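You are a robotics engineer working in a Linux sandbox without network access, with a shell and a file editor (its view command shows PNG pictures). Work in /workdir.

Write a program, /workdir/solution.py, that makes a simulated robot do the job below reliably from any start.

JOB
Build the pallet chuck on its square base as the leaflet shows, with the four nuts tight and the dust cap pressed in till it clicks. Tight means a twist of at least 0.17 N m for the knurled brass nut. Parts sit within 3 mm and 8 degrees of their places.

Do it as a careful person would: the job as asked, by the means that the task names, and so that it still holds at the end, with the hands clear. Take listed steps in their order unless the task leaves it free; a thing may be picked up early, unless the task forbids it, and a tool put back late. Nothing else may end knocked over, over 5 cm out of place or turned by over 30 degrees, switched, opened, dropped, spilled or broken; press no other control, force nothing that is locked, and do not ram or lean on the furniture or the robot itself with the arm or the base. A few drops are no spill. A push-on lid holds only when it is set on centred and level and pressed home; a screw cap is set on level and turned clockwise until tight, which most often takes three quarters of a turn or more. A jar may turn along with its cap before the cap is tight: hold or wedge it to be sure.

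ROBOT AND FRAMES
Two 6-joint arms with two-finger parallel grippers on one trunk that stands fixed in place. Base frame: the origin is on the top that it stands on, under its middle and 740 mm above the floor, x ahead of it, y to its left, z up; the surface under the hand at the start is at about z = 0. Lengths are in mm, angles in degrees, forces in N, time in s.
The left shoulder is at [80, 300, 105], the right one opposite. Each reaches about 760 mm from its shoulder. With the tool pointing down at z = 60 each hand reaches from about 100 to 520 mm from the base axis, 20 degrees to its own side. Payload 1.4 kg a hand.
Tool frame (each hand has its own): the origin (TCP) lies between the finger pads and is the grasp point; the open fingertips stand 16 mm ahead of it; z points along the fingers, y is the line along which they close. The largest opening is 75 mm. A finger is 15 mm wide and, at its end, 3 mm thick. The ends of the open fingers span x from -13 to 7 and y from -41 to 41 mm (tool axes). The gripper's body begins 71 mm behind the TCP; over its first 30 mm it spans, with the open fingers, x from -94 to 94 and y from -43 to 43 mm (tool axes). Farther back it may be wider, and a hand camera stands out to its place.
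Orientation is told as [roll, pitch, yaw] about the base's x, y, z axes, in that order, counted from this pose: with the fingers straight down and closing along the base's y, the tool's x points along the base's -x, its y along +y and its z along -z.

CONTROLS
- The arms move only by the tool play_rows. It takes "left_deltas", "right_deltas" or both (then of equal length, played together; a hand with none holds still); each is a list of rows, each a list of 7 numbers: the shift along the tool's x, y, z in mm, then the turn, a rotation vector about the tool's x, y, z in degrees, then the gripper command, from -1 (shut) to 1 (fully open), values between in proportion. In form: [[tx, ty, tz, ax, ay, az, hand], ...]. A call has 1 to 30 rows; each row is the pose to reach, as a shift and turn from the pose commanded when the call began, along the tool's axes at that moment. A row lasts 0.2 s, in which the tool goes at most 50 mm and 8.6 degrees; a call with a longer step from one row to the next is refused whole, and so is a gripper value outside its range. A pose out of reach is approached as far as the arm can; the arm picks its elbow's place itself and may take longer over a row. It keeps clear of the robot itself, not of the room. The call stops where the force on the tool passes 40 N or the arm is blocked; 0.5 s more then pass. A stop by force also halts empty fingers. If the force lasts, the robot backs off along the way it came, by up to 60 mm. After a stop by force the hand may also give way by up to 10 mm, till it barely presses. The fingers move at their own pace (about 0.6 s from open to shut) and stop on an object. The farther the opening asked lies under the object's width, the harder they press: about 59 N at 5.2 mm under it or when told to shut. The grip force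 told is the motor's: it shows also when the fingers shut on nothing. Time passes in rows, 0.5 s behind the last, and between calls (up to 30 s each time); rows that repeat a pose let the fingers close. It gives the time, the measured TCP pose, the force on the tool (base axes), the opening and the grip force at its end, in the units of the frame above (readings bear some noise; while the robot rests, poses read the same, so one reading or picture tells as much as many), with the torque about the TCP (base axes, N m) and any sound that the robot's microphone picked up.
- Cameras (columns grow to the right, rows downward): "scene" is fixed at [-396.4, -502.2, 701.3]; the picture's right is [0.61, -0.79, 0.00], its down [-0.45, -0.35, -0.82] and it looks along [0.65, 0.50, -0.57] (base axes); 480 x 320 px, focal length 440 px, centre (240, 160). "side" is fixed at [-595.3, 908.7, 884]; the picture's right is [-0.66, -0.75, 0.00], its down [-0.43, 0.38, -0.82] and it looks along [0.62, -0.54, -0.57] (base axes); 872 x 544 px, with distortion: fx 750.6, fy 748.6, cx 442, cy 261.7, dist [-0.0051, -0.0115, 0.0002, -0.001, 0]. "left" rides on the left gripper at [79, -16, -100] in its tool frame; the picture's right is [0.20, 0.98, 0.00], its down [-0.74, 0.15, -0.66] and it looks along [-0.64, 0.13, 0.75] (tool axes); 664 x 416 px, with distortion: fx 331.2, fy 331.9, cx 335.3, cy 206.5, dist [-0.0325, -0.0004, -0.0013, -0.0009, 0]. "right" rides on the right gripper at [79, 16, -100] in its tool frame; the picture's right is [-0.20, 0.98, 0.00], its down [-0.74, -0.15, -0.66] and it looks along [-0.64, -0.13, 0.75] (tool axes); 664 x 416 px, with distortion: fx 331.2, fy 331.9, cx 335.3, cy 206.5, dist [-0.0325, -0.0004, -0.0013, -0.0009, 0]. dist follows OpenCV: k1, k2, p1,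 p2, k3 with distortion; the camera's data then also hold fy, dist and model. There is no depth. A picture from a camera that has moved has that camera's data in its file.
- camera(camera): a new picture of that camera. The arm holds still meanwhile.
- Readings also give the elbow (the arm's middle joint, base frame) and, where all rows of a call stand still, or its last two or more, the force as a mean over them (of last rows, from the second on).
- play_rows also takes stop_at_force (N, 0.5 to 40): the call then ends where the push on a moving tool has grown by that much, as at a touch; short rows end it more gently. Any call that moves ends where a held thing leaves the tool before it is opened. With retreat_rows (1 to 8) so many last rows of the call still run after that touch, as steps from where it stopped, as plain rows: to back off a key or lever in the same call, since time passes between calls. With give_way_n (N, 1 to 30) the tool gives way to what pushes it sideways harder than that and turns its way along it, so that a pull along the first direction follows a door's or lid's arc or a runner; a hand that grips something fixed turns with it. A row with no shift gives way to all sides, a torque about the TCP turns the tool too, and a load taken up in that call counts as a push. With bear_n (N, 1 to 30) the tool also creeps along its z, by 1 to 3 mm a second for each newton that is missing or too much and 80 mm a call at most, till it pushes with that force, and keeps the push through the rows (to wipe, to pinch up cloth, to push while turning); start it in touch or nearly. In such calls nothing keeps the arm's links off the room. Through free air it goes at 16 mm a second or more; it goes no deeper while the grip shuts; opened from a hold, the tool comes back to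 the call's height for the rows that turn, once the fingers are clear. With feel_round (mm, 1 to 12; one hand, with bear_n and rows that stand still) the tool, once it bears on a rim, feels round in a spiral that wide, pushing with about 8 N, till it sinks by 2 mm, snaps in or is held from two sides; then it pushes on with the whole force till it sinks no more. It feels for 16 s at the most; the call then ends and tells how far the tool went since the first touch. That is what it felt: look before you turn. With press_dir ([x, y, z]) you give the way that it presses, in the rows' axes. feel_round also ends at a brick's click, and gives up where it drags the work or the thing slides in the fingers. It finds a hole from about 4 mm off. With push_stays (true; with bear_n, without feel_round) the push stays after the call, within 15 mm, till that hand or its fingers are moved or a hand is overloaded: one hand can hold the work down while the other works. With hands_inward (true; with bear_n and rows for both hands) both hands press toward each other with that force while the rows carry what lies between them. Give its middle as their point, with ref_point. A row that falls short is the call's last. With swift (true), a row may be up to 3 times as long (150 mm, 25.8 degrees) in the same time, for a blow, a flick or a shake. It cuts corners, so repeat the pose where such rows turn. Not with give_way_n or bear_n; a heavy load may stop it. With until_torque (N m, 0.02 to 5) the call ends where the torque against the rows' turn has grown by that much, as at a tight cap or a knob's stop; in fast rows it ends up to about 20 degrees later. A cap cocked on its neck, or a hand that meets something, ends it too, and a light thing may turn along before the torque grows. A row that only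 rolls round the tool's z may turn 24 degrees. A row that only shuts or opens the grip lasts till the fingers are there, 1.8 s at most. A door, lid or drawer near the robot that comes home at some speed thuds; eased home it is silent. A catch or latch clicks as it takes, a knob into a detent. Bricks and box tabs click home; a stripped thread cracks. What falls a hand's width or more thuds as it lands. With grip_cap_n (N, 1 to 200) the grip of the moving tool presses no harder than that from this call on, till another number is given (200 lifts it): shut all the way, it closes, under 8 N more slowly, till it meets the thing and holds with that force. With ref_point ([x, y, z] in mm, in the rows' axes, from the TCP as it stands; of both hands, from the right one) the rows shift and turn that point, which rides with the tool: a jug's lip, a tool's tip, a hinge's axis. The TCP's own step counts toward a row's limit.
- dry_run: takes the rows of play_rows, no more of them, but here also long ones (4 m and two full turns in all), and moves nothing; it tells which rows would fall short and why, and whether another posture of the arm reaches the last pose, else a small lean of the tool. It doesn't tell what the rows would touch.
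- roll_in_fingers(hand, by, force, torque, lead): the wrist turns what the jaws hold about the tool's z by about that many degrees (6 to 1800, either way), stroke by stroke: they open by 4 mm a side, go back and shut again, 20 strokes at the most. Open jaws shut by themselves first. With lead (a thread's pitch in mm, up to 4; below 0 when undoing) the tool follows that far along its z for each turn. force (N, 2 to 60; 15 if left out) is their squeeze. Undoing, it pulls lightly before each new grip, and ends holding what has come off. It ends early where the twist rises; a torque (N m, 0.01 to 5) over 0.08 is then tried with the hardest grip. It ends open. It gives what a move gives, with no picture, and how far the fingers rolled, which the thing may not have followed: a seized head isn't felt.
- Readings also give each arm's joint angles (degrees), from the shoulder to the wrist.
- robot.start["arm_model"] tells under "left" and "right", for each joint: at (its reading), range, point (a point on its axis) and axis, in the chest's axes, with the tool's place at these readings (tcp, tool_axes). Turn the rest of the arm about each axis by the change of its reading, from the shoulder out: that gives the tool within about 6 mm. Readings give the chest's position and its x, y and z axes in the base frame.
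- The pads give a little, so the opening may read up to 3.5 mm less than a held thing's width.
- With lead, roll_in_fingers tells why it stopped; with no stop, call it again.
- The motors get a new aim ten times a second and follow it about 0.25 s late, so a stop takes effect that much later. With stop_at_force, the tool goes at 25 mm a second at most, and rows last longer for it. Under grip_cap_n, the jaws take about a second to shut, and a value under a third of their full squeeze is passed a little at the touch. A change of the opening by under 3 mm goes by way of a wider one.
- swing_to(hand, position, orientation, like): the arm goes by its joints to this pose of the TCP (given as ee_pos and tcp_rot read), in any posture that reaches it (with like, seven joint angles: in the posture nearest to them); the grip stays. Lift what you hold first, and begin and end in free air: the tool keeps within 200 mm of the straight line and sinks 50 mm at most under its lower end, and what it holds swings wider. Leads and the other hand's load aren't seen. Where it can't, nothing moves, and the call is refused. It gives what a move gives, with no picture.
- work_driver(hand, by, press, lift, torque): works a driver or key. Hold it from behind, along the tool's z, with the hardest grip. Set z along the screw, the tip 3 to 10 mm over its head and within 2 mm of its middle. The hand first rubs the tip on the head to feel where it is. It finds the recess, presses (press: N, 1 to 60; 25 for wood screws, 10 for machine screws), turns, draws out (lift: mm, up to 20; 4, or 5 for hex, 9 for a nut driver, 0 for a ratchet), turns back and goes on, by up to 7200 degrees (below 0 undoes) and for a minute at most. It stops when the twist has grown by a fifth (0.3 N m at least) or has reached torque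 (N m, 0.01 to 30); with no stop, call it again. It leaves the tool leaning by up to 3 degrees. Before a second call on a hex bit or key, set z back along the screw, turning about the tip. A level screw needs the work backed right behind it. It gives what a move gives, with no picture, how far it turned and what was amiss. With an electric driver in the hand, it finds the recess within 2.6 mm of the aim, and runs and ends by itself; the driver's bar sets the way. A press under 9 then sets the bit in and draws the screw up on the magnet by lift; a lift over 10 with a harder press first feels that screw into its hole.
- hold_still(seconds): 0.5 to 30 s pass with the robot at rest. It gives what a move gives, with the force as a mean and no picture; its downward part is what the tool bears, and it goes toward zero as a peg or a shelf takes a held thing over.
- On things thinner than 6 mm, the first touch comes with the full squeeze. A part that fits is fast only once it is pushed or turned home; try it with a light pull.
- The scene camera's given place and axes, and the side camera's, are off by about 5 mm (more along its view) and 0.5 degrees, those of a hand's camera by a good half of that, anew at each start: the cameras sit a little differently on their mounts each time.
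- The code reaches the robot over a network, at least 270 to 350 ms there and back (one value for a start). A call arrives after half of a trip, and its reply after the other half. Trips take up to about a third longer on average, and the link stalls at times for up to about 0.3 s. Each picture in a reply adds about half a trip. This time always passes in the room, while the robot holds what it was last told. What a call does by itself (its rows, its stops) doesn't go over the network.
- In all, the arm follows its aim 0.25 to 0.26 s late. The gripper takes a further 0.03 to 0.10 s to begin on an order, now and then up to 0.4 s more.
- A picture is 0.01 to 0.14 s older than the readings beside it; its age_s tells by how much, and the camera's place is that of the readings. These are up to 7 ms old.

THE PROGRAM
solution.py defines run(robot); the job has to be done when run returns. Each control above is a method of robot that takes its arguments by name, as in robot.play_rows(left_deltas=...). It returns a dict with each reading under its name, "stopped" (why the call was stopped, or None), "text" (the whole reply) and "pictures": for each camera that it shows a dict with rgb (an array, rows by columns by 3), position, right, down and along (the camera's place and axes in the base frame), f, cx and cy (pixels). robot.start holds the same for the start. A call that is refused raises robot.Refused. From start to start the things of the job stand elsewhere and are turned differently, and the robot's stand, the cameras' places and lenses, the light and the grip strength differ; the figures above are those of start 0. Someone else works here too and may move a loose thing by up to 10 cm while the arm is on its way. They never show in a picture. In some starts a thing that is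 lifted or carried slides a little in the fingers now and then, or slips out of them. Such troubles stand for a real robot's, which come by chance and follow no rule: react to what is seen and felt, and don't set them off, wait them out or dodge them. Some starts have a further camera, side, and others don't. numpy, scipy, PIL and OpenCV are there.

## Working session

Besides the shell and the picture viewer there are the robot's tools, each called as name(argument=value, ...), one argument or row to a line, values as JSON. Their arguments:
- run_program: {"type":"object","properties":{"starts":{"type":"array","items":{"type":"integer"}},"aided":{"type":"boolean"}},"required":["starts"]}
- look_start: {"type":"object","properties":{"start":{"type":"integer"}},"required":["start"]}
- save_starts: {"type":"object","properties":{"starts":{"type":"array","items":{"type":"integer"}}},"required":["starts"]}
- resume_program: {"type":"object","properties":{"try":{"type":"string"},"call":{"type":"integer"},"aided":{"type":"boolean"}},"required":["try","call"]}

Start 0 reads:
time: 0.0
left_ee_pos: [397.3, 296.9, 113.4]
left_tcp_rot: [-0.2, 1.3, 0.0]
left_wrist_force: [0.1, -0.4, -0.3]
left_moment: [-0.02, -0.01, -0.02]
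left_gripper_width: 74.9
left_grasp_force: 0.2
left_joint angles: [0.4, 25.8, 0.0, 75.7, 79.8, 89.8, 0.3]
left_elbow: [195.3, 296.8, 342.7]
right_ee_pos: [397.7, -296.9, 120.6]
right_tcp_rot: [0.2, 1.6, 0.0]
right_wrist_force: [0.4, 0.2, -0.7]
right_moment: [0.02, -0.03, -0.01]
right_gripper_width: 75.1
right_grasp_force: 0.1
right_joint angles: [0.4, 26.3, 0.0, 73.4, 81.9, 89.8, 0.4]
right_elbow: [195.8, -301.1, 344.1]
chest position: [-0.1, -0.1, 105.0]
chest axes: [[1.0, 0.0, 0.0], [0.0, 1.0, 0.0], [0.0, 0.0, 1.0]]
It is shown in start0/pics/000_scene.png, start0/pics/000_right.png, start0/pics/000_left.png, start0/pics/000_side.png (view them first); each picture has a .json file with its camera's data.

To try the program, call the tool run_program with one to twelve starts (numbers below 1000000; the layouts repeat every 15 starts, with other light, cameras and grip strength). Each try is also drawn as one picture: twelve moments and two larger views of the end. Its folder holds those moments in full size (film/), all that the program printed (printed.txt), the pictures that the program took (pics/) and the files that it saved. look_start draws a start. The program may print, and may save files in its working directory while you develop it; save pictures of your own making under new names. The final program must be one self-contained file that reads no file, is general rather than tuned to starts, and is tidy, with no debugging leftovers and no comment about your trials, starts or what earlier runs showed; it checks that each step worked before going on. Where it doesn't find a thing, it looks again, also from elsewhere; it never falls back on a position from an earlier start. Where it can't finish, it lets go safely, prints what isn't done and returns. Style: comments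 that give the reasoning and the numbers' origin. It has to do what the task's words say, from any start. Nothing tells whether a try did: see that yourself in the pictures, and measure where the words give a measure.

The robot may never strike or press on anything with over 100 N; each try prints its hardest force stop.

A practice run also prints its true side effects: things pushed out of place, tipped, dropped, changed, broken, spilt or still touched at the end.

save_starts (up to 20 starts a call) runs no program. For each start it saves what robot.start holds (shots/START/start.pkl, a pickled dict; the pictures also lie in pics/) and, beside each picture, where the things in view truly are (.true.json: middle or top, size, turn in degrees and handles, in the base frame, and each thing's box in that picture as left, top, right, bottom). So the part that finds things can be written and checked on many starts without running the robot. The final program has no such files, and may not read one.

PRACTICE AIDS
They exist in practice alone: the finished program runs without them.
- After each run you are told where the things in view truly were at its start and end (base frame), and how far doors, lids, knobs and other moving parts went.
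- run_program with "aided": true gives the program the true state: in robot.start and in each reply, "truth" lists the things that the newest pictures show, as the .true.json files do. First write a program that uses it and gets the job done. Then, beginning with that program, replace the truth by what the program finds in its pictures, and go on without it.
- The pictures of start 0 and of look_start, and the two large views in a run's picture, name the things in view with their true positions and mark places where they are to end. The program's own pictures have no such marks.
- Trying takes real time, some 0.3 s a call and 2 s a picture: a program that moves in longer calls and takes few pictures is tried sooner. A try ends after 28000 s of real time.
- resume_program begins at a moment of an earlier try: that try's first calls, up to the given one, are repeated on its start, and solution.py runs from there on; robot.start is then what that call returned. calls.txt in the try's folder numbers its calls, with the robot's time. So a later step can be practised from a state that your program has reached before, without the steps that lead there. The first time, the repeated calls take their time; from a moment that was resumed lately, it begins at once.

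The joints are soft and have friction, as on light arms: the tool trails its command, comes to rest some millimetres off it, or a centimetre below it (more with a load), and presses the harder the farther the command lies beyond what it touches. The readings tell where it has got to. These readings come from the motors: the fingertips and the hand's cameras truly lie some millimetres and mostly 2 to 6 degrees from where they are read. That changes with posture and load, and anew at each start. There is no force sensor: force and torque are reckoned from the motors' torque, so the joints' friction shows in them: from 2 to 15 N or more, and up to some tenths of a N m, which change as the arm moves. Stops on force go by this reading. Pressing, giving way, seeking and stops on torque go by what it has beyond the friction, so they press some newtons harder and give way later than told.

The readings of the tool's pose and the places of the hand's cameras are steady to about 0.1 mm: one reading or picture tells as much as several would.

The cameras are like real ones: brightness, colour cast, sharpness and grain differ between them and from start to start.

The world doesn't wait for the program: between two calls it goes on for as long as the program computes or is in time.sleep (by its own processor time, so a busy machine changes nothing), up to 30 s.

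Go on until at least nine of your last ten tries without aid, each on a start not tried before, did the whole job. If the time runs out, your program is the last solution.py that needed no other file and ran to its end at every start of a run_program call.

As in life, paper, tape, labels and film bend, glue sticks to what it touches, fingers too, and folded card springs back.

```bash
cd /workdir; ls -laR . | head -60; cat start0/pics/*.json; nproc; free -g
```

```text
.:
total 16
drwxr-xr-x  4 agent agent 4096 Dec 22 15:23 .
drwxr-xr-x 22 root  root  4096 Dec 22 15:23 ..
drwxr-xr-x  2 agent agent 4096 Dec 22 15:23 pics
drwxr-xr-x  3 agent agent 4096 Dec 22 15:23 start0

./pics:
total 8
drwxr-xr-x 2 agent agent 4096 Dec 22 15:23 .
drwxr-xr-x 4 agent agent 4096 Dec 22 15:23 ..

./start0:
total 12
drwxr-xr-x 3 agent agent 4096 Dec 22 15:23 .
drwxr-xr-x 4 agent agent 4096 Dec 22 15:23 ..
drwxr-xr-x 2 agent agent 4096 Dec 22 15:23 pics

./start0/pics:
total 1536
drwxr-xr-x 2 agent agent   4096 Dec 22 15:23 .
drwxr-xr-x 3 agent agent   4096 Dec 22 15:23 ..
-rw-r--r-- 1 agent agent    275 Jan  1  1970 000_left.json
-rw-r--r-- 1 agent agent 346265 Jan  1  1970 000_left.png
-rw-r--r-- 1 agent agent    279 Jan  1  1970 000_right.json
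-rw-r--r-- 1 agent agent 294257 Jan  1  1970 000_right.png
-rw-r--r-- 1 agent agent    196 Jan  1  1970 000_scene.json
-rw-r--r-- 1 agent agent 274601 Jan  1  1970 000_scene.png
-rw-r--r-- 1 agent agent    275 Jan  1  1970 000_side.json
-rw-r--r-- 1 agent agent 625679 Jan  1  1970 000_side.png
{"position": [321.4, 281.5, 216.1], "right": [-0.2038, 0.979, 0.0002], "down": [0.7536, 0.1568, 0.6383], "along": [0.6249, 0.1303, -0.7699], "f": 331.2, "cx": 335.3, "cy": 206.5, "fy": 331.9, "dist": [-0.0325, -0.0004, -0.0013, -0.0009, 0], "model": "radial", "age_s": 0.042}{"position": [322.1, -280.2, 222.6], "right": [0.2019, 0.9794, -0.0028], "down": [0.7577, -0.1544, 0.6341], "along": [0.6206, -0.1301, -0.7732], "f": 331.2, "cx": 335.3, "cy": 206.5, "fy": 331.9, "dist": [-0.0325, -0.0004, -0.0013, -0.0009, 0], "model": "radial", "age_s": 0.024}{"position": [-396.4, -502.2, 701.3], "right": [0.6088, -0.7933, 0.0], "down": [-0.4546, -0.3488, -0.8195], "along": [0.6502, 0.4989, -0.573], "f": 439.6, "cx": 240.0, "cy": 160.0, "age_s": 0.048}{"position": [-595.3, 908.7, 884.0], "right": [-0.6592, -0.7519, 0.0], "down": [-0.4277, 0.375, -0.8225], "along": [0.6185, -0.5422, -0.5688], "f": 750.6, "cx": 442.0, "cy": 261.7, "fy": 748.6, "dist": [-0.0051, -0.0115, 0.0002, -0.001, 0], "model": "radial", "age_s": 0.031}2
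               total        used        free      shared  buff/cache   available
Mem:               3           0           3           0           0           3
Swap:              0           0           0
```

View /workdir/start0/pics/000_scene.png

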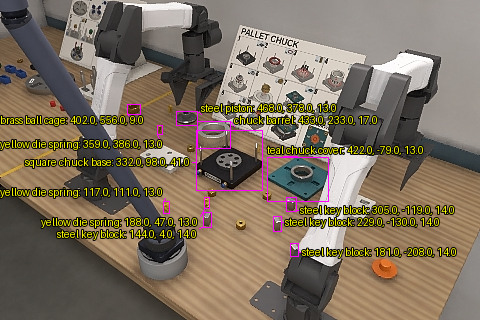

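View /workdir/start0/pics/000_right.png

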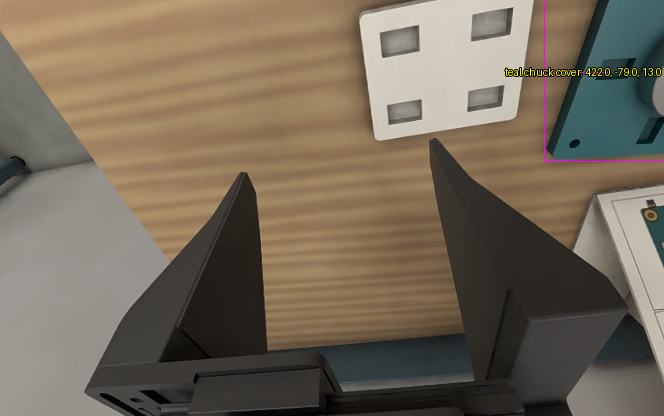

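View /workdir/start0/pics/000_left.png

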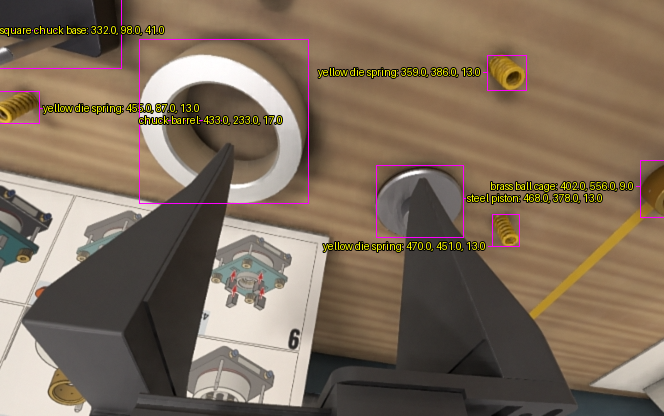

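View /workdir/start0/pics/000_side.png

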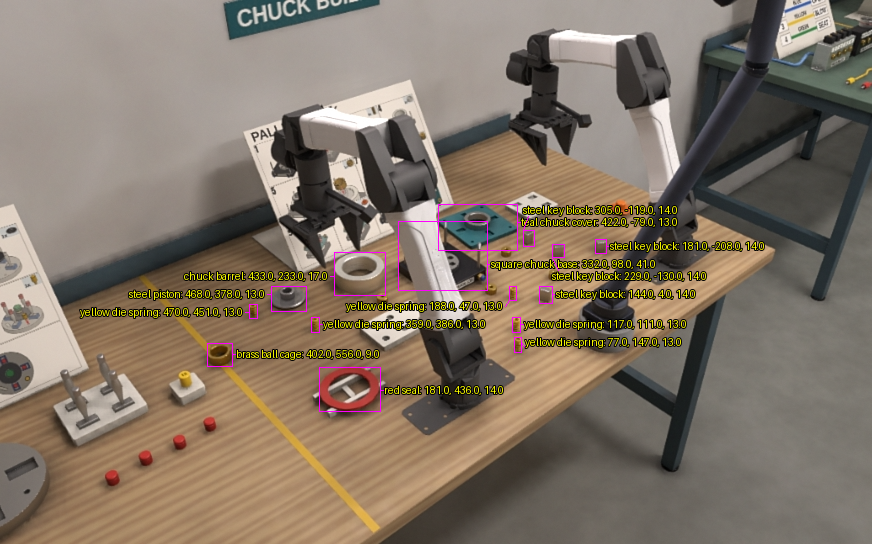

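save_starts(
  starts=[0,1,2,3,4,5,6,7,8,9,10,11,12,13,14,15,16,17,18,19],
)

```text
shots/0: start.pkl, pics/000_scene.true.json, pics/000_right.true.json, pics/000_left.true.json, pics/000_side.true.json
shots/1: start.pkl, pics/000_scene.true.json, pics/000_right.true.json, pics/000_left.true.json, pics/000_side.true.json
shots/2: start.pkl, pics/000_scene.true.json, pics/000_right.true.json, pics/000_left.true.json, pics/000_side.true.json
shots/3: start.pkl, pics/000_scene.true.json, pics/000_right.true.json, pics/000_left.true.json, pics/000_side.true.json
shots/4: start.pkl, pics/000_scene.true.json, pics/000_right.true.json, pics/000_left.true.json, pics/000_side.true.json
shots/5: start.pkl, pics/000_scene.true.json, pics/000_right.true.json, pics/000_left.true.json, pics/000_side.true.json
shots/6: start.pkl, pics/000_scene.true.json, pics/000_right.true.json, pics/000_left.true.json, pics/000_side.true.json
shots/7: start.pkl, pics/000_scene.true.json, pics/000_right.true.json, pics/000_left.true.json, pics/000_side.true.json
shots/8: start.pkl, pics/000_scene.true.json, pics/000_right.true.json, pics/000_left.true.json, pics/000_side.true.json
shots/9: start.pkl, pics/000_scene.true.json, pics/000_right.true.json, pics/000_left.true.json, pics/000_side.true.json
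shots/10: start.pkl, pics/000_scene.true.json, pics/000_right.true.json, pics/000_left.true.json, pics/000_side.true.json
shots/11: start.pkl, pics/000_scene.true.json, pics/000_right.true.json, pics/000_left.true.json, pics/000_side.true.json
shots/12: start.pkl, pics/000_scene.true.json, pics/000_right.true.json, pics/000_left.true.json, pics/000_side.true.json
shots/13: start.pkl, pics/000_scene.true.json, pics/000_right.true.json, pics/000_left.true.json, pics/000_side.true.json
shots/14: start.pkl, pics/000_scene.true.json, pics/000_right.true.json, pics/000_left.true.json, pics/000_side.true.json
shots/15: start.pkl, pics/000_scene.true.json, pics/000_right.true.json, pics/000_left.true.json, pics/000_side.true.json
shots/16: start.pkl, pics/000_scene.true.json, pics/000_right.true.json, pics/000_left.true.json, pics/000_side.true.json
shots/17: start.pkl, pics/000_scene.true.json, pics/000_right.true.json, pics/000_left.true.json, pics/000_side.true.json
shots/18: start.pkl, pics/000_scene.true.json, pics/000_right.true.json, pics/000_left.true.json, pics/000_side.true.json
shots/19: start.pkl, pics/000_scene.true.json, pics/000_right.true.json, pics/000_left.true.json, pics/000_side.true.json
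```

```bash
cd /workdir; ls shots/0 shots/0/pics; for f in shots/0/pics/*.true.json; do echo $f; cat $f; echo; done; python3 -c "
import pickle
d=pickle.load(open('shots/0/start.pkl','rb'))
for k,v in d.items():
    if k=='pictures':
        for c,p in v.items(): print(c,{a:(b if a!='rgb' else b.shape) for a,b in p.items()})
    else: print(k,v)
"; python3 -V; pip list 2>/dev/null
```

```text
shots/0:
pics
start.pkl

shots/0/pics:
000_left.json
000_left.png
000_left.true.json
000_right.json
000_right.png
000_right.true.json
000_scene.json
000_scene.png
000_scene.true.json
000_side.json
000_side.png
000_side.true.json
shots/0/pics/000_left.true.json
{"time_s": 0.0, "things": [{"name": "square chuck base", "centre": [332.0, 98.0, 41.0], "size": [130.0, 143.0, 81.0], "yaw": -91.0, "tilt": 0, "foot_top_z": [0.0, 81.0], "box": [-7, -11, 121, 68]}, {"name": "yellow die spring", "centre": [188.0, 47.0, 13.0], "size": [12.0, 12.0, 25.0], "yaw": -55.0, "tilt": 0, "foot_top_z": [0.0, 25.0]}, {"name": "yellow die spring", "centre": [77.0, 147.0, 13.0], "size": [12.0, 12.0, 25.0], "yaw": -102.0, "tilt": 0, "foot_top_z": [0.0, 25.0]}, {"name": "yellow die spring", "centre": [117.0, 111.0, 13.0], "size": [12.0, 12.0, 25.0], "yaw": -55.0, "tilt": 0, "foot_top_z": [0.0, 25.0]}, {"name": "yellow die spring", "centre": [359.0, 386.0, 13.0], "size": [12.0, 12.0, 25.0], "yaw": -73.0, "tilt": 0, "foot_top_z": [0.0, 25.0], "box": [487, 55, 526, 90]}, {"name": "yellow die spring", "centre": [470.0, 451.0, 13.0], "size": [12.0, 12.0, 25.0], "yaw": -109.0, "tilt": 0, "foot_top_z": [0.0, 25.0], "box": [492, 214, 519, 246]}, {"name": "yellow die spring", "centre": [455.0, 87.0, 13.0], "size": [12.0, 12.0, 25.0], "yaw": -1.0, "tilt": 0, "foot_top_z": [0.0, 25.0], "box": [-8, 91, 39, 123]}, {"name":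 "red seal", "centre": [181.0, 436.0, 14.0], "size": [98.0, 98.0, 4.0], "yaw": -92.0, "tilt": 0, "foot_top_z": [12.0, 16.0]}, {"name": "chuck barrel", "centre": [433.0, 233.0, 17.0], "size": [98.0, 98.0, 34.0], "yaw": -95.0, "tilt": 0, "foot_top_z": [0.0, 34.0], "box": [139, 39, 308, 203]}, {"name": "steel piston", "centre": [468.0, 378.0, 13.0], "size": [67.0, 67.0, 25.0], "yaw": -98.0, "tilt": 0, "foot_top_z": [0.0, 25.0], "box": [376, 165, 463, 237]}, {"name": "brass ball cage", "centre": [402.0, 556.0, 9.0], "size": [40.0, 40.0, 18.0], "yaw": -68.0, "tilt": 0, "foot_top_z": [0.0, 18.0], "box": [640, 160, 677, 217]}, {"name": "teal chuck cover", "centre": [422.0, -79.0, 13.0], "size": [130.0, 130.0, 25.0], "yaw": -96.0, "tilt": 0, "foot_top_z": [0.0, 25.0]}, {"name": "steel key block", "centre": [144.0, 4.0, 14.0], "size": [20.0, 12.0, 27.0], "yaw": 21.0, "tilt": 0, "foot_top_z": [0.0, 27.0]}, {"name": "steel key block", "centre": [229.0, -130.0, 14.0], "size": [20.0, 12.0, 27.0], "yaw": -128.0, "tilt": 0, "foot_top_z": [0.0, 27.0]}, {"name": "steel key block", "centre": [181.0, -208.0, 14.0], "size": [20.0, 12.0, 27.0], "yaw": 63.0, "tilt": 0, "foot_top_z": [0.0, 27.0]}, {"name": "steel key block", "centre": [305.0, -119.0, 14.0], "size": [20.0, 12.0, 27.0], "yaw": 90.0, "tilt": 0, "foot_top_z": [0.0, 27.0]}]}
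shots/0/pics/000_right.true.json
{"time_s": 0.0, "things": [{"name": "square chuck base", "centre": [332.0, 98.0, 41.0], "size": [130.0, 143.0, 81.0], "yaw": -91.0, "tilt": 0, "foot_top_z": [0.0, 81.0]}, {"name": "yellow die spring", "centre": [188.0, 47.0, 13.0], "size": [12.0, 12.0, 25.0], "yaw": -55.0, "tilt": 0, "foot_top_z": [0.0, 25.0]}, {"name": "yellow die spring", "centre": [77.0, 147.0, 13.0], "size": [12.0, 12.0, 25.0], "yaw": -102.0, "tilt": 0, "foot_top_z": [0.0, 25.0]}, {"name": "yellow die spring", "centre": [117.0, 111.0, 13.0], "size": [12.0, 12.0, 25.0], "yaw": -55.0, "tilt": 0, "foot_top_z": [0.0, 25.0]}, {"name": "yellow die spring", "centre": [359.0, 386.0, 13.0], "size": [12.0, 12.0, 25.0], "yaw": -73.0, "tilt": 0, "foot_top_z": [0.0, 25.0]}, {"name": "yellow die spring", "centre": [470.0, 451.0, 13.0], "size": [12.0, 12.0, 25.0], "yaw": -109.0, "tilt": 0, "foot_top_z": [0.0, 25.0]}, {"name": "yellow die spring", "centre": [455.0, 87.0, 13.0], "size": [12.0, 12.0, 25.0], "yaw": -1.0, "tilt": 0, "foot_top_z": [0.0, 25.0]}, {"name": "red seal", "centre": [181.0, 436.0, 14.0], "size": [98.0, 98.0, 4.0], "yaw": -92.0, "tilt": 0, "foot_top_z": [12.0, 16.0]}, {"name": "chuck barrel", "centre": [433.0, 233.0, 17.0], "size": [98.0, 98.0, 34.0], "yaw": -95.0, "tilt": 0, "foot_top_z": [0.0, 34.0]}, {"name": "steel piston", "centre": [468.0, 378.0, 13.0], "size": [67.0, 67.0, 25.0], "yaw": -98.0, "tilt": 0, "foot_top_z": [0.0, 25.0]}, {"name": "brass ball cage", "centre": [402.0, 556.0, 9.0], "size": [40.0, 40.0, 18.0], "yaw": -68.0, "tilt": 0, "foot_top_z": [0.0, 18.0]}, {"name": "teal chuck cover", "centre": [422.0, -79.0, 13.0], "size": [130.0, 130.0, 25.0], "yaw": -96.0, "tilt": 0, "foot_top_z": [0.0, 25.0], "box": [544, -11, 677, 161]}, {"name": "steel key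 block", "centre": [144.0, 4.0, 14.0], "size": [20.0, 12.0, 27.0], "yaw": 21.0, "tilt": 0, "foot_top_z": [0.0, 27.0]}, {"name": "steel key block", "centre": [229.0, -130.0, 14.0], "size": [20.0, 12.0, 27.0], "yaw": -128.0, "tilt": 0, "foot_top_z": [0.0, 27.0]}, {"name": "steel key block", "centre": [181.0, -208.0, 14.0], "size": [20.0, 12.0, 27.0], "yaw": 63.0, "tilt": 0, "foot_top_z": [0.0, 27.0]}, {"name": "steel key block", "centre": [305.0, -119.0, 14.0], "size": [20.0, 12.0, 27.0], "yaw": 90.0, "tilt": 0, "foot_top_z": [0.0, 27.0]}]}
shots/0/pics/000_scene.true.json
{"time_s": 0.0, "things": [{"name": "square chuck base", "centre": [332.0, 98.0, 41.0], "size": [130.0, 143.0, 81.0], "yaw": -91.0, "tilt": 0, "foot_top_z": [0.0, 81.0], "box": [196, 130, 262, 190]}, {"name": "yellow die spring", "centre": [188.0, 47.0, 13.0], "size": [12.0, 12.0, 25.0], "yaw": -55.0, "tilt": 0, "foot_top_z": [0.0, 25.0], "box": [204, 197, 209, 208]}, {"name": "yellow die spring", "centre": [77.0, 147.0, 13.0], "size": [12.0, 12.0, 25.0], "yaw": -102.0, "tilt": 0, "foot_top_z": [0.0, 25.0]}, {"name": "yellow die spring", "centre": [117.0, 111.0, 13.0], "size": [12.0, 12.0, 25.0], "yaw": -55.0, "tilt": 0, "foot_top_z": [0.0, 25.0], "box": [163, 201, 169, 213]}, {"name": "yellow die spring", "centre": [359.0, 386.0, 13.0], "size": [12.0, 12.0, 25.0], "yaw": -73.0, "tilt": 0, "foot_top_z": [0.0, 25.0], "box": [157, 125, 162, 134]}, {"name": "yellow die spring", "centre": [470.0, 451.0, 13.0], "size": [12.0, 12.0, 25.0], "yaw": -109.0, "tilt": 0, "foot_top_z": [0.0, 25.0]}, {"name": "yellow die spring", "centre": [455.0, 87.0, 13.0], "size": [12.0, 12.0, 25.0], "yaw": -1.0, "tilt": 0, "foot_top_z": [0.0, 25.0]}, {"name": "red seal", "centre": [181.0, 436.0, 14.0], "size": [98.0, 98.0, 4.0],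 "yaw": -92.0, "tilt": 0, "foot_top_z": [12.0, 16.0]}, {"name": "chuck barrel", "centre": [433.0, 233.0, 17.0], "size": [98.0, 98.0, 34.0], "yaw": -95.0, "tilt": 0, "foot_top_z": [0.0, 34.0], "box": [197, 121, 230, 148]}, {"name": "steel piston", "centre": [468.0, 378.0, 13.0], "size": [67.0, 67.0, 25.0], "yaw": -98.0, "tilt": 0, "foot_top_z": [0.0, 25.0], "box": [176, 111, 197, 125]}, {"name": "brass ball cage", "centre": [402.0, 556.0, 9.0], "size": [40.0, 40.0, 18.0], "yaw": -68.0, "tilt": 0, "foot_top_z": [0.0, 18.0], "box": [127, 104, 140, 114]}, {"name": "teal chuck cover", "centre": [422.0, -79.0, 13.0], "size": [130.0, 130.0, 25.0], "yaw": -96.0, "tilt": 0, "foot_top_z": [0.0, 25.0], "box": [267, 157, 328, 201]}, {"name": "steel key block", "centre": [144.0, 4.0, 14.0], "size": [20.0, 12.0, 27.0], "yaw": 21.0, "tilt": 0, "foot_top_z": [0.0, 27.0], "box": [203, 212, 211, 227]}, {"name": "steel key block", "centre": [229.0, -130.0, 14.0], "size": [20.0, 12.0, 27.0], "yaw": -128.0, "tilt": 0, "foot_top_z": [0.0, 27.0], "box": [273, 216, 281, 231]}, {"name": "steel key block", "centre": [181.0, -208.0, 14.0], "size": [20.0, 12.0, 27.0], "yaw": 63.0, "tilt": 0, "foot_top_z": [0.0, 27.0], "box": [290, 243, 298, 256]}, {"name": "steel key block", "centre": [305.0, -119.0, 14.0], "size": [20.0, 12.0, 27.0], "yaw": 90.0, "tilt": 0, "foot_top_z": [0.0, 27.0], "box": [286, 197, 296, 211]}]}
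shots/0/pics/000_side.true.json
{"time_s": 0.0, "things": [{"name": "square chuck base", "centre": [332.0, 98.0, 41.0], "size": [130.0, 143.0, 81.0], "yaw": -91.0, "tilt": 0, "foot_top_z": [0.0, 81.0], "box": [398, 221, 487, 290]}, {"name": "yellow die spring", "centre": [188.0, 47.0, 13.0], "size": [12.0, 12.0, 25.0], "yaw": -55.0, "tilt": 0, "foot_top_z": [0.0, 25.0], "box": [509, 286, 516, 300]}, {"name": "yellow die spring", "centre": [77.0, 147.0, 13.0], "size": [12.0, 12.0, 25.0], "yaw": -102.0, "tilt": 0, "foot_top_z": [0.0, 25.0], "box": [514, 337, 521, 352]}, {"name": "yellow die spring", "centre": [117.0, 111.0, 13.0], "size": [12.0, 12.0, 25.0], "yaw": -55.0, "tilt": 0, "foot_top_z": [0.0, 25.0], "box": [512, 317, 520, 332]}, {"name": "yellow die spring", "centre": [359.0, 386.0, 13.0], "size": [12.0, 12.0, 25.0], "yaw": -73.0, "tilt": 0, "foot_top_z": [0.0, 25.0], "box": [311, 317, 319, 332]}, {"name": "yellow die spring", "centre": [470.0, 451.0, 13.0], "size": [12.0, 12.0, 25.0], "yaw": -109.0, "tilt": 0, "foot_top_z": [0.0, 25.0], "box": [249, 304, 257, 318]}, {"name": "yellow die spring", "centre": [455.0, 87.0, 13.0], "size": [12.0, 12.0, 25.0], "yaw": -1.0, "tilt": 0, "foot_top_z": [0.0, 25.0]}, {"name": "red seal", "centre": [181.0, 436.0, 14.0], "size": [98.0, 98.0, 4.0], "yaw": -92.0, "tilt": 0, "foot_top_z": [12.0, 16.0], "box": [319, 367, 380, 411]}, {"name": "chuck barrel", "centre": [433.0, 233.0, 17.0], "size": [98.0, 98.0, 34.0], "yaw": -95.0, "tilt": 0, "foot_top_z": [0.0, 34.0], "box": [334, 252, 385, 295]}, {"name": "steel piston", "centre": [468.0, 378.0, 13.0], "size": [67.0, 67.0, 25.0], "yaw": -98.0, "tilt": 0, "foot_top_z": [0.0, 25.0], "box": [271, 286, 306, 311]}, {"name": "brass ball cage", "centre": [402.0, 556.0, 9.0], "size": [40.0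, 40.0, 18.0], "yaw": -68.0, "tilt": 0, "foot_top_z": [0.0, 18.0], "box": [207, 343, 232, 366]}, {"name": "teal chuck cover", "centre": [422.0, -79.0, 13.0], "size": [130.0, 130.0, 25.0], "yaw": -96.0, "tilt": 0, "foot_top_z": [0.0, 25.0], "box": [438, 204, 517, 250]}, {"name": "steel key block", "centre": [144.0, 4.0, 14.0], "size": [20.0, 12.0, 27.0], "yaw": 21.0, "tilt": 0, "foot_top_z": [0.0, 27.0], "box": [539, 286, 552, 303]}, {"name": "steel key block", "centre": [229.0, -130.0, 14.0], "size": [20.0, 12.0, 27.0], "yaw": -128.0, "tilt": 0, "foot_top_z": [0.0, 27.0], "box": [552, 244, 564, 257]}, {"name": "steel key block", "centre": [181.0, -208.0, 14.0], "size": [20.0, 12.0, 27.0], "yaw": 63.0, "tilt": 0, "foot_top_z": [0.0, 27.0], "box": [595, 239, 606, 253]}, {"name": "steel key block", "centre": [305.0, -119.0, 14.0], "size": [20.0, 12.0, 27.0], "yaw": 90.0, "tilt": 0, "foot_top_z": [0.0, 27.0], "box": [523, 230, 534, 246]}]}
stopped None
text time: 0.0
left_ee_pos: [397.3, 296.9, 113.4]
left_tcp_rot: [-0.2, 1.3, 0.0]
left_wrist_force: [0.1, -0.4, -0.3]
left_moment: [-0.02, -0.01, -0.02]
left_gripper_width: 74.9
left_grasp_force: 0.2
left_joint angles: [0.4, 25.8, 0.0, 75.7, 79.8, 89.8, 0.3]
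left_elbow: [195.3, 296.8, 342.7]
right_ee_pos: [397.7, -296.9, 120.6]
right_tcp_rot: [0.2, 1.6, 0.0]
right_wrist_force: [0.4, 0.2, -0.7]
right_moment: [0.02, -0.03, -0.01]
right_gripper_width: 75.1
right_grasp_force: 0.1
right_joint angles: [0.4, 26.3, 0.0, 73.4, 81.9, 89.8, 0.4]
right_elbow: [195.8, -301.1, 344.1]
chest position: [-0.1, -0.1, 105.0]
chest axes: [[1.0, 0.0, 0.0], [0.0, 1.0, 0.0], [0.0, 0.0, 1.0]]
time 0.0
left_ee_pos [397.3, 296.9, 113.4]
left_tcp_rot [-0.2, 1.3, 0.0]
left_wrist_force [0.1, -0.4, -0.3]
left_moment [-0.02, -0.01, -0.02]
left_gripper_width 74.9
left_grasp_force 0.2
left_joint angles [0.4, 25.8, 0.0, 75.7, 79.8, 89.8, 0.3]
left_elbow [195.3, 296.8, 342.7]
right_ee_pos [397.7, -296.9, 120.6]
right_tcp_rot [0.2, 1.6, 0.0]
right_wrist_force [0.4, 0.2, -0.7]
right_moment [0.02, -0.03, -0.01]
right_gripper_width 75.1
right_grasp_force 0.1
right_joint angles [0.4, 26.3, 0.0, 73.4, 81.9, 89.8, 0.4]
right_elbow [195.8, -301.1, 344.1]
chest position [-0.1, -0.1, 105.0]
chest axes [[1.0, 0.0, 0.0], [0.0, 1.0, 0.0], [0.0, 0.0, 1.0]]
scene {'position': array([-396.4, -502.2,  701.3]), 'right': array([ 0.6088, -0.7933,  0.    ]), 'down': array([-0.4546, -0.3488, -0.8195]), 'along': array([ 0.6502,  0.4989, -0.573 ]), 'f': 439.6, 'cx': 240.0, 'cy': 160.0, 'age_s': 0.048, 'rgb': (320, 480, 3)}
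right {'position': array([ 322.1, -280.2,  222.6]), 'right': array([ 0.2019,  0.9794, -0.0028]), 'down': array([ 0.7577, -0.1544,  0.6341]), 'along': array([ 0.6206, -0.1301, -0.7732]), 'f': 331.2, 'cx': 335.3, 'cy': 206.5, 'fy': 331.9, 'dist': array([-0.0325, -0.0004, -0.0013, -0.0009,  0.    ]), 'model': 'radial', 'age_s': 0.024, 'rgb': (416, 664, 3)}
left {'position': array([321.4, 281.5, 216.1]), 'right': array([-2.038e-01,  9.790e-01,  2.000e-04]), 'down': array([0.7536, 0.1568, 0.6383]), 'along': array([ 0.6249,  0.1303, -0.7699]), 'f': 331.2, 'cx': 335.3, 'cy': 206.5, 'fy': 331.9, 'dist': array([-0.0325, -0.0004, -0.0013, -0.0009,  0.    ]), 'model': 'radial', 'age_s': 0.042, 'rgb': (416, 664, 3)}
side {'position': array([-595.3,  908.7,  884. ]), 'right': array([-0.6592, -0.7519,  0.    ]), 'down': array([-0.4277,  0.375 , -0.8225]), 'along': array([ 0.6185, -0.5422, -0.5688]), 'f': 750.6, 'cx': 442.0, 'cy': 261.7, 'fy': 748.6, 'dist': array([-0.0051, -0.0115,  0.0002, -0.001 ,  0.    ]), 'model': 'radial', 'age_s': 0.031, 'rgb': (544, 872, 3)}
arm_model {'left': {'at': [0.35, 25.78, 0.0, 75.74, 79.8, 89.77, 0.32], 'range': [[-148.0, 173.0], [-88.0, 118.0], [0.0, 0.0], [2.0, 175.0], [-88.0, 88.0], [2.0, 178.0], [-118.0, 118.0]], 'point': [[60.0, 300.0, -40.9], [80.0, 299.9, 0.0], [80.0, 299.9, 0.0], [194.8, 299.1, 237.8], [446.8, 297.6, 247.6], [484.6, 297.4, 172.7], [444.3, 297.5, 138.4]], 'axis': [[0.0, 0.0, -1.0], [0.0061, 1.0, 0.0], [0.0, 0.0, 0.0], [0.0061, 1.0, 0.0], [0.0061, 1.0, 0.0], [0.9997, -0.0061, -0.023], [0.023, 0.0039, 0.9997]], 'slides': [False, False, False, False, False, False, False], 'tcp': [397.3, 297.0, 8.4], 'tool_axes': [[-0.9997, 0.0006, 0.023], [0.0005, 1.0, -0.0039], [-0.023, -0.0039, -0.9997]]}, 'right': {'at': [0.38, 26.28, 0.0, 73.43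, 81.93, 89.76, 0.4], 'range': [[-148.0, 173.0], [-88.0, 118.0], [0.0, 0.0], [2.0, 175.0], [-88.0, 88.0], [2.0, 178.0], [-118.0, 118.0]], 'point': [[60.0, -300.0, -40.9], [80.0, -299.8, 0.0], [80.0, -299.8, 0.0], [196.9, -299.1, 236.7], [448.5, -297.4, 254.5], [485.9, -297.2, 179.4], [445.4, -297.3, 145.3]], 'axis': [[0.0, 0.0, 1.0], [-0.0067, 1.0, 0.0], [0.0, 0.0, 0.0], [-0.0067, 1.0, 0.0], [-0.0067, 1.0, 0.0], [-0.9996, -0.0067, 0.0287], [-0.0287, 0.0039, -0.9996]], 'slides': [False, False, False, False, False, False, False], 'tcp': [397.6, -296.8, 15.6], 'tool_axes': [[-0.9996, 0.0003, 0.0287], [0.0004, 1.0, 0.0039], [-0.0287, 0.0039, -0.9996]]}}
Python 3.13.15
```

```bash
cd /workdir; python3 -c "
import numpy, scipy, cv2, PIL; print(numpy.__version__, scipy.__version__, cv2.__version__, PIL.__version__)
"; python3 -c "import matplotlib; print(matplotlib.__version__)"; python3 -c "import torch" ; python3 -c "import sklearn"; which gcc g++ cc; python3 - <<'E'
import json,glob
for s in range(20):
    t=json.load(open(f'shots/{s}/pics/000_scene.true.json'))['things']
    print(s, glob.glob(f'shots/{s}/pics/*.png').__len__())
    for o in t: print('   ',o['name'],o['centre'],o['size'],o['yaw'],o['foot_top_z'], {k:v for k,v in o.items() if k not in ('name','centre','size','yaw','foot_top_z','box','tilt')})
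    if s>2: break
E
```

```text
2.3.5 1.16.1 4.12.0 12.3.0
0 4
    square chuck base [332.0, 98.0, 41.0] [130.0, 143.0, 81.0] -91.0 [0.0, 81.0] {}
    yellow die spring [188.0, 47.0, 13.0] [12.0, 12.0, 25.0] -55.0 [0.0, 25.0] {}
    yellow die spring [77.0, 147.0, 13.0] [12.0, 12.0, 25.0] -102.0 [0.0, 25.0] {}
    yellow die spring [117.0, 111.0, 13.0] [12.0, 12.0, 25.0] -55.0 [0.0, 25.0] {}
    yellow die spring [359.0, 386.0, 13.0] [12.0, 12.0, 25.0] -73.0 [0.0, 25.0] {}
    yellow die spring [470.0, 451.0, 13.0] [12.0, 12.0, 25.0] -109.0 [0.0, 25.0] {}
    yellow die spring [455.0, 87.0, 13.0] [12.0, 12.0, 25.0] -1.0 [0.0, 25.0] {}
    red seal [181.0, 436.0, 14.0] [98.0, 98.0, 4.0] -92.0 [12.0, 16.0] {}
    chuck barrel [433.0, 233.0, 17.0] [98.0, 98.0, 34.0] -95.0 [0.0, 34.0] {}
    steel piston [468.0, 378.0, 13.0] [67.0, 67.0, 25.0] -98.0 [0.0, 25.0] {}
    brass ball cage [402.0, 556.0, 9.0] [40.0, 40.0, 18.0] -68.0 [0.0, 18.0] {}
    teal chuck cover [422.0, -79.0, 13.0] [130.0, 130.0, 25.0] -96.0 [0.0, 25.0] {}
    steel key block [144.0, 4.0, 14.0] [20.0, 12.0, 27.0] 21.0 [0.0, 27.0] {}
    steel key block [229.0, -130.0, 14.0] [20.0, 12.0, 27.0] -128.0 [0.0, 27.0] {}
    steel key block [181.0, -208.0, 14.0] [20.0, 12.0, 27.0] 63.0 [0.0, 27.0] {}
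    steel key block [305.0, -119.0, 14.0] [20.0, 12.0, 27.0] 90.0 [0.0, 27.0] {}
1 4
    square chuck base [343.0, 50.0, 41.0] [130.0, 143.0, 81.0] -90.0 [0.0, 81.0] {}
    yellow die spring [397.0, 155.0, 13.0] [12.0, 12.0, 25.0] 163.0 [0.0, 25.0] {}
    yellow die spring [333.0, -79.0, 13.0] [12.0, 12.0, 25.0] 66.0 [0.0, 25.0] {}
    yellow die spring [191.0, 302.0, 13.0] [12.0, 12.0, 25.0] 164.0 [0.0, 25.0] {}
    yellow die spring [205.0, 61.0, 13.0] [12.0, 12.0, 25.0] -20.0 [0.0, 25.0] {}
    yellow die spring [191.0, 101.0, 13.0] [12.0, 12.0, 25.0] 168.0 [0.0, 25.0] {}
    yellow die spring [354.0, 425.0, 13.0] [12.0, 12.0, 25.0] -21.0 [0.0, 25.0] {}
    red seal [248.0, 397.0, 14.0] [98.0, 98.0, 4.0] -92.0 [12.0, 16.0] {}
    chuck barrel [395.0, 254.0, 17.0] [98.0, 98.0, 34.0] 3.0 [0.0, 34.0] {}
    steel piston [558.0, 360.0, 13.0] [67.0, 67.0, 25.0] -177.0 [0.0, 25.0] {}
    brass ball cage [444.0, 418.0, 9.0] [40.0, 40.0, 18.0] -27.0 [0.0, 18.0] {}
    teal chuck cover [427.0, -117.0, 13.0] [130.0, 130.0, 25.0] -91.0 [0.0, 25.0] {}
    steel key block [241.0, -229.0, 14.0] [20.0, 12.0, 27.0] 172.0 [0.0, 27.0] {}
    steel key block [167.0, -292.0, 14.0] [20.0, 12.0, 27.0] 133.0 [0.0, 27.0] {}
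    steel key block [154.0, -164.0, 14.0] [20.0, 12.0, 27.0] -79.0 [0.0, 27.0] {}
    steel key block [171.0, 1.0, 14.0] [20.0, 12.0, 27.0] 32.0 [0.0, 27.0] {}
2 4
    square chuck base [309.0, 73.0, 41.0] [130.0, 143.0, 81.0] -87.0 [0.0, 81.0] {}
    yellow die spring [334.0, 530.0, 13.0] [12.0, 12.0, 25.0] -168.0 [0.0, 25.0] {}
    yellow die spring [253.0, 403.0, 13.0] [12.0, 12.0, 25.0] -15.0 [0.0, 25.0] {}
    yellow die spring [254.0, -170.0, 13.0] [12.0, 12.0, 25.0] 127.0 [0.0, 25.0] {}
    yellow die spring [203.0, 347.0, 13.0] [12.0, 12.0, 25.0] 149.0 [0.0, 25.0] {}
    yellow die spring [207.0, 78.0, 13.0] [12.0, 12.0, 25.0] 115.0 [0.0, 25.0] {}
    yellow die spring [247.0, -58.0, 13.0] [12.0, 12.0, 25.0] 145.0 [0.0, 25.0] {}
    red seal [348.0, 402.0, 14.0] [98.0, 98.0, 4.0] -87.0 [12.0, 16.0] {}
    chuck barrel [412.0, 259.0, 17.0] [98.0, 98.0, 34.0] -158.0 [0.0, 34.0] {}
    steel piston [476.0, 403.0, 13.0] [67.0, 67.0, 25.0] -138.0 [0.0, 25.0] {}
    brass ball cage [179.0, 256.0, 9.0] [40.0, 40.0, 18.0] -31.0 [0.0, 18.0] {}
    teal chuck cover [423.0, -118.0, 13.0] [130.0, 130.0, 25.0] 88.0 [0.0, 25.0] {}
    steel key block [450.0, -19.0, 14.0] [20.0, 12.0, 27.0] 128.0 [0.0, 27.0] {}
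    steel key block [315.0, -30.0, 14.0] [20.0, 12.0, 27.0] 149.0 [0.0, 27.0] {}
    steel key block [304.0, -99.0, 14.0] [20.0, 12.0, 27.0] 39.0 [0.0, 27.0] {}
    steel key block [308.0, -344.0, 14.0] [20.0, 12.0, 27.0] -66.0 [0.0, 27.0] {}
3 4
    square chuck base [274.0, -49.0, 41.0] [130.0, 143.0, 81.0] 89.0 [0.0, 81.0] {}
    yellow die spring [158.0, 39.0, 13.0] [12.0, 12.0, 25.0] 137.0 [0.0, 25.0] {}
    yellow die spring [330.0, 90.0, 13.0] [12.0, 12.0, 25.0] -135.0 [0.0, 25.0] {}
    yellow die spring [433.0, 35.0, 13.0] [12.0, 12.0, 25.0] 99.0 [0.0, 25.0] {}
    yellow die spring [291.0, 42.0, 13.0] [12.0, 12.0, 25.0] -135.0 [0.0, 25.0] {}
    yellow die spring [381.0, -14.0, 13.0] [12.0, 12.0, 25.0] 23.0 [0.0, 25.0] {}
    yellow die spring [417.0, -54.0, 13.0] [12.0, 12.0, 25.0] -116.0 [0.0, 25.0] {}
    red seal [238.0, 280.0, 14.0] [98.0, 98.0, 4.0] -114.0 [12.0, 16.0] {}
    chuck barrel [486.0, 321.0, 17.0] [98.0, 98.0, 34.0] 174.0 [0.0, 34.0] {}
    steel piston [446.0, 109.0, 13.0] [67.0, 67.0, 25.0] -75.0 [0.0, 25.0] {}
    brass ball cage [384.0, 290.0, 9.0] [40.0, 40.0, 18.0] -69.0 [0.0, 18.0] {}
    teal chuck cover [443.0, -175.0, 13.0] [130.0, 130.0, 25.0] 90.0 [0.0, 25.0] {}
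    steel key block [265.0, -245.0, 14.0] [20.0, 12.0, 27.0] 24.0 [0.0, 27.0] {}
    steel key block [278.0, -330.0, 14.0] [20.0, 12.0, 27.0] 75.0 [0.0, 27.0] {}
    steel key block [340.0, -496.0, 14.0] [20.0, 12.0, 27.0] 44.0 [0.0, 27.0] {}
    steel key block [470.0, -425.0, 14.0] [20.0, 12.0, 27.0] 77.0 [0.0, 27.0] {}Traceback (most recent call last):
  File "<string>", line 1, in <module>
    import matplotlib; print(matplotlib.__version__)
    ^^^^^^^^^^^^^^^^^
ModuleNotFoundError: No module named 'matplotlib'
Traceback (most recent call last):
  File "<string>", line 1, in <module>
    import torch
ModuleNotFoundError: No module named 'torch'
Traceback (most recent call last):
  File "<string>", line 1, in <module>
    import sklearn
ModuleNotFoundError: No module named 'sklearn'
which: no gcc in (/usr/local/sbin:/usr/local/bin:/usr/sbin:/usr/bin:/sbin:/bin)
which: no g++ in (/usr/local/sbin:/usr/local/bin:/usr/sbin:/usr/bin:/sbin:/bin)
which: no cc in (/usr/local/sbin:/usr/local/bin:/usr/sbin:/usr/bin:/sbin:/bin)
```

```bash
cd /workdir; mkdir -p tmp; python3 - <<'E'
import cv2,numpy as np
ims=[cv2.imread(f'shots/{s}/pics/000_scene.png') for s in range(16)]
print([i.shape for i in ims])
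ims=[cv2.resize(i,(480,320)) for i in ims]
cv2.imwrite('tmp/m.png',np.vstack([np.hstack(ims[i*4:i*4+4]) for i in range(4)]))
ims=[cv2.imread(f'shots/{s}/pics/000_side.png') for s in range(20)]
print([i.shape for i in ims])
ims=[cv2.imread(f'shots/{s}/pics/000_left.png') for s in range(20)]
print([i.shape for i in ims])
E
```

```text
[(320, 480, 3), (320, 480, 3), (320, 480, 3), (320, 480, 3), (320, 480, 3), (320, 480, 3), (320, 480, 3), (320, 480, 3), (320, 480, 3), (320, 480, 3), (320, 480, 3), (320, 480, 3), (320, 480, 3), (320, 480, 3), (320, 480, 3), (320, 480, 3)]
[(544, 872, 3), (544, 872, 3), (544, 872, 3), (544, 872, 3), (544, 872, 3), (544, 872, 3), (544, 872, 3), (544, 872, 3), (544, 872, 3), (544, 872, 3), (544, 872, 3), (544, 872, 3), (544, 872, 3), (544, 872, 3), (544, 872, 3), (544, 872, 3), (544, 872, 3), (544, 872, 3), (544, 872, 3), (544, 872, 3)]
[(416, 664, 3), (416, 664, 3), (416, 664, 3), (416, 664, 3), (416, 664, 3), (416, 664, 3), (416, 664, 3), (416, 664, 3), (416, 664, 3), (416, 664, 3), (416, 664, 3), (416, 664, 3), (416, 664, 3), (416, 664, 3), (416, 664, 3), (416, 664, 3), (416, 664, 3), (416, 664, 3), (416, 664, 3), (416, 664, 3)]
```

View /workdir/tmp/m.png

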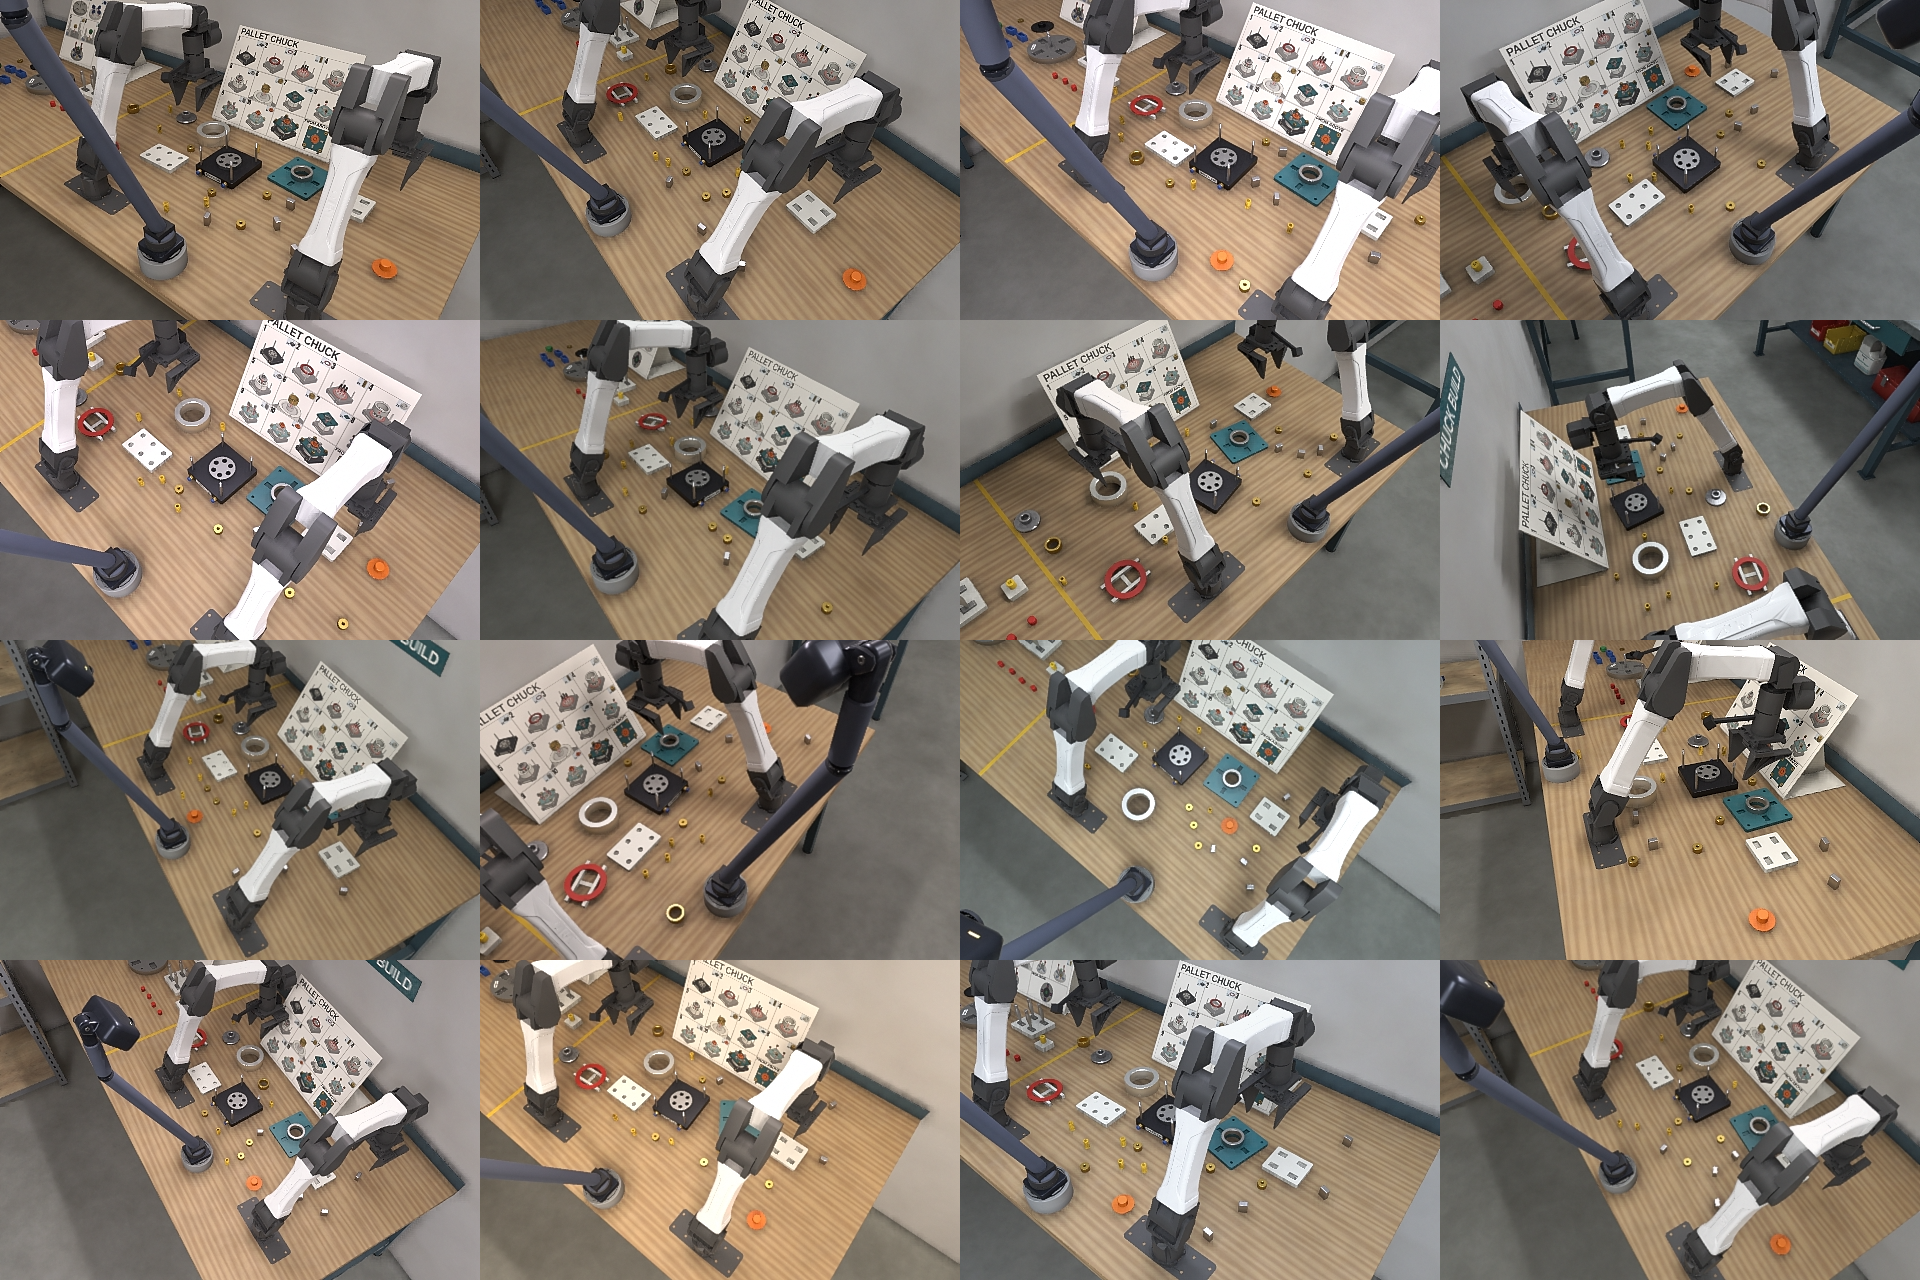

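look_start(
  start=3,
)

```text
time: 0.0
left_ee_pos: [397.7, 297.4, 102.1]
left_tcp_rot: [-0.1, 1.1, 0.1]
left_wrist_force: [0.5, -0.4, -0.7]
left_moment: [-0.01, -0.04, -0.01]
left_gripper_width: 74.8
left_grasp_force: 0.1
left_joint angles: [0.3, 25.6, 0.0, 78.6, 76.9, 89.9, 0.4]
left_elbow: [193.9, 298.8, 341.7]
right_ee_pos: [397.7, -297.2, 120.5]
right_tcp_rot: [0.2, 1.8, 0.0]
right_wrist_force: [-0.6, 0.2, 0.2]
right_moment: [-0.02, 0.0, 0.01]
right_gripper_width: 75.0
right_grasp_force: 0.0
right_joint angles: [0.3, 26.5, 0.0, 73.2, 82.1, 89.8, 0.3]
right_elbow: [196.9, -298.9, 343.8]
chest position: [-0.0, -0.0, 105.0]
chest axes: [[1.0, 0.0, 0.0], [0.0, 1.0, 0.0], [0.0, 0.0, 1.0]]
pictures: runs/002_start3/pics/000_scene.png, runs/002_start3/pics/000_right.png, runs/002_start3/pics/000_left.png, runs/002_start3/pics/000_side.png
```

```bash
cd /workdir; python3 - <<'E'
import json,glob,pickle
for s in range(20):
    t=json.load(open(f'shots/{s}/pics/000_scene.true.json'))['things']
    d=pickle.load(open(f'shots/{s}/start.pkl','rb'))
    print(s, d['left_ee_pos'],d['right_ee_pos'],d['arm_model']['left']['point'][:2],d['arm_model']['right']['point'][:2], d['left']['f'],d['right']['f'],d['left']['dist'],d['scene']['position'],d['side']['position'])
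    by={}
    for o in t: by.setdefault(o['name'].split()[-1],[]).append((int(o['centre'][0]),int(o['centre'][1]))+((int(o['yaw']),o['foot_top_z']) if o['name'].split()[-1] in('base','cover') else ()))
    print('   ',by)
E
```

```text
Traceback (most recent call last):
  File "<stdin>", line 5, in <module>
KeyError: 'left'
```

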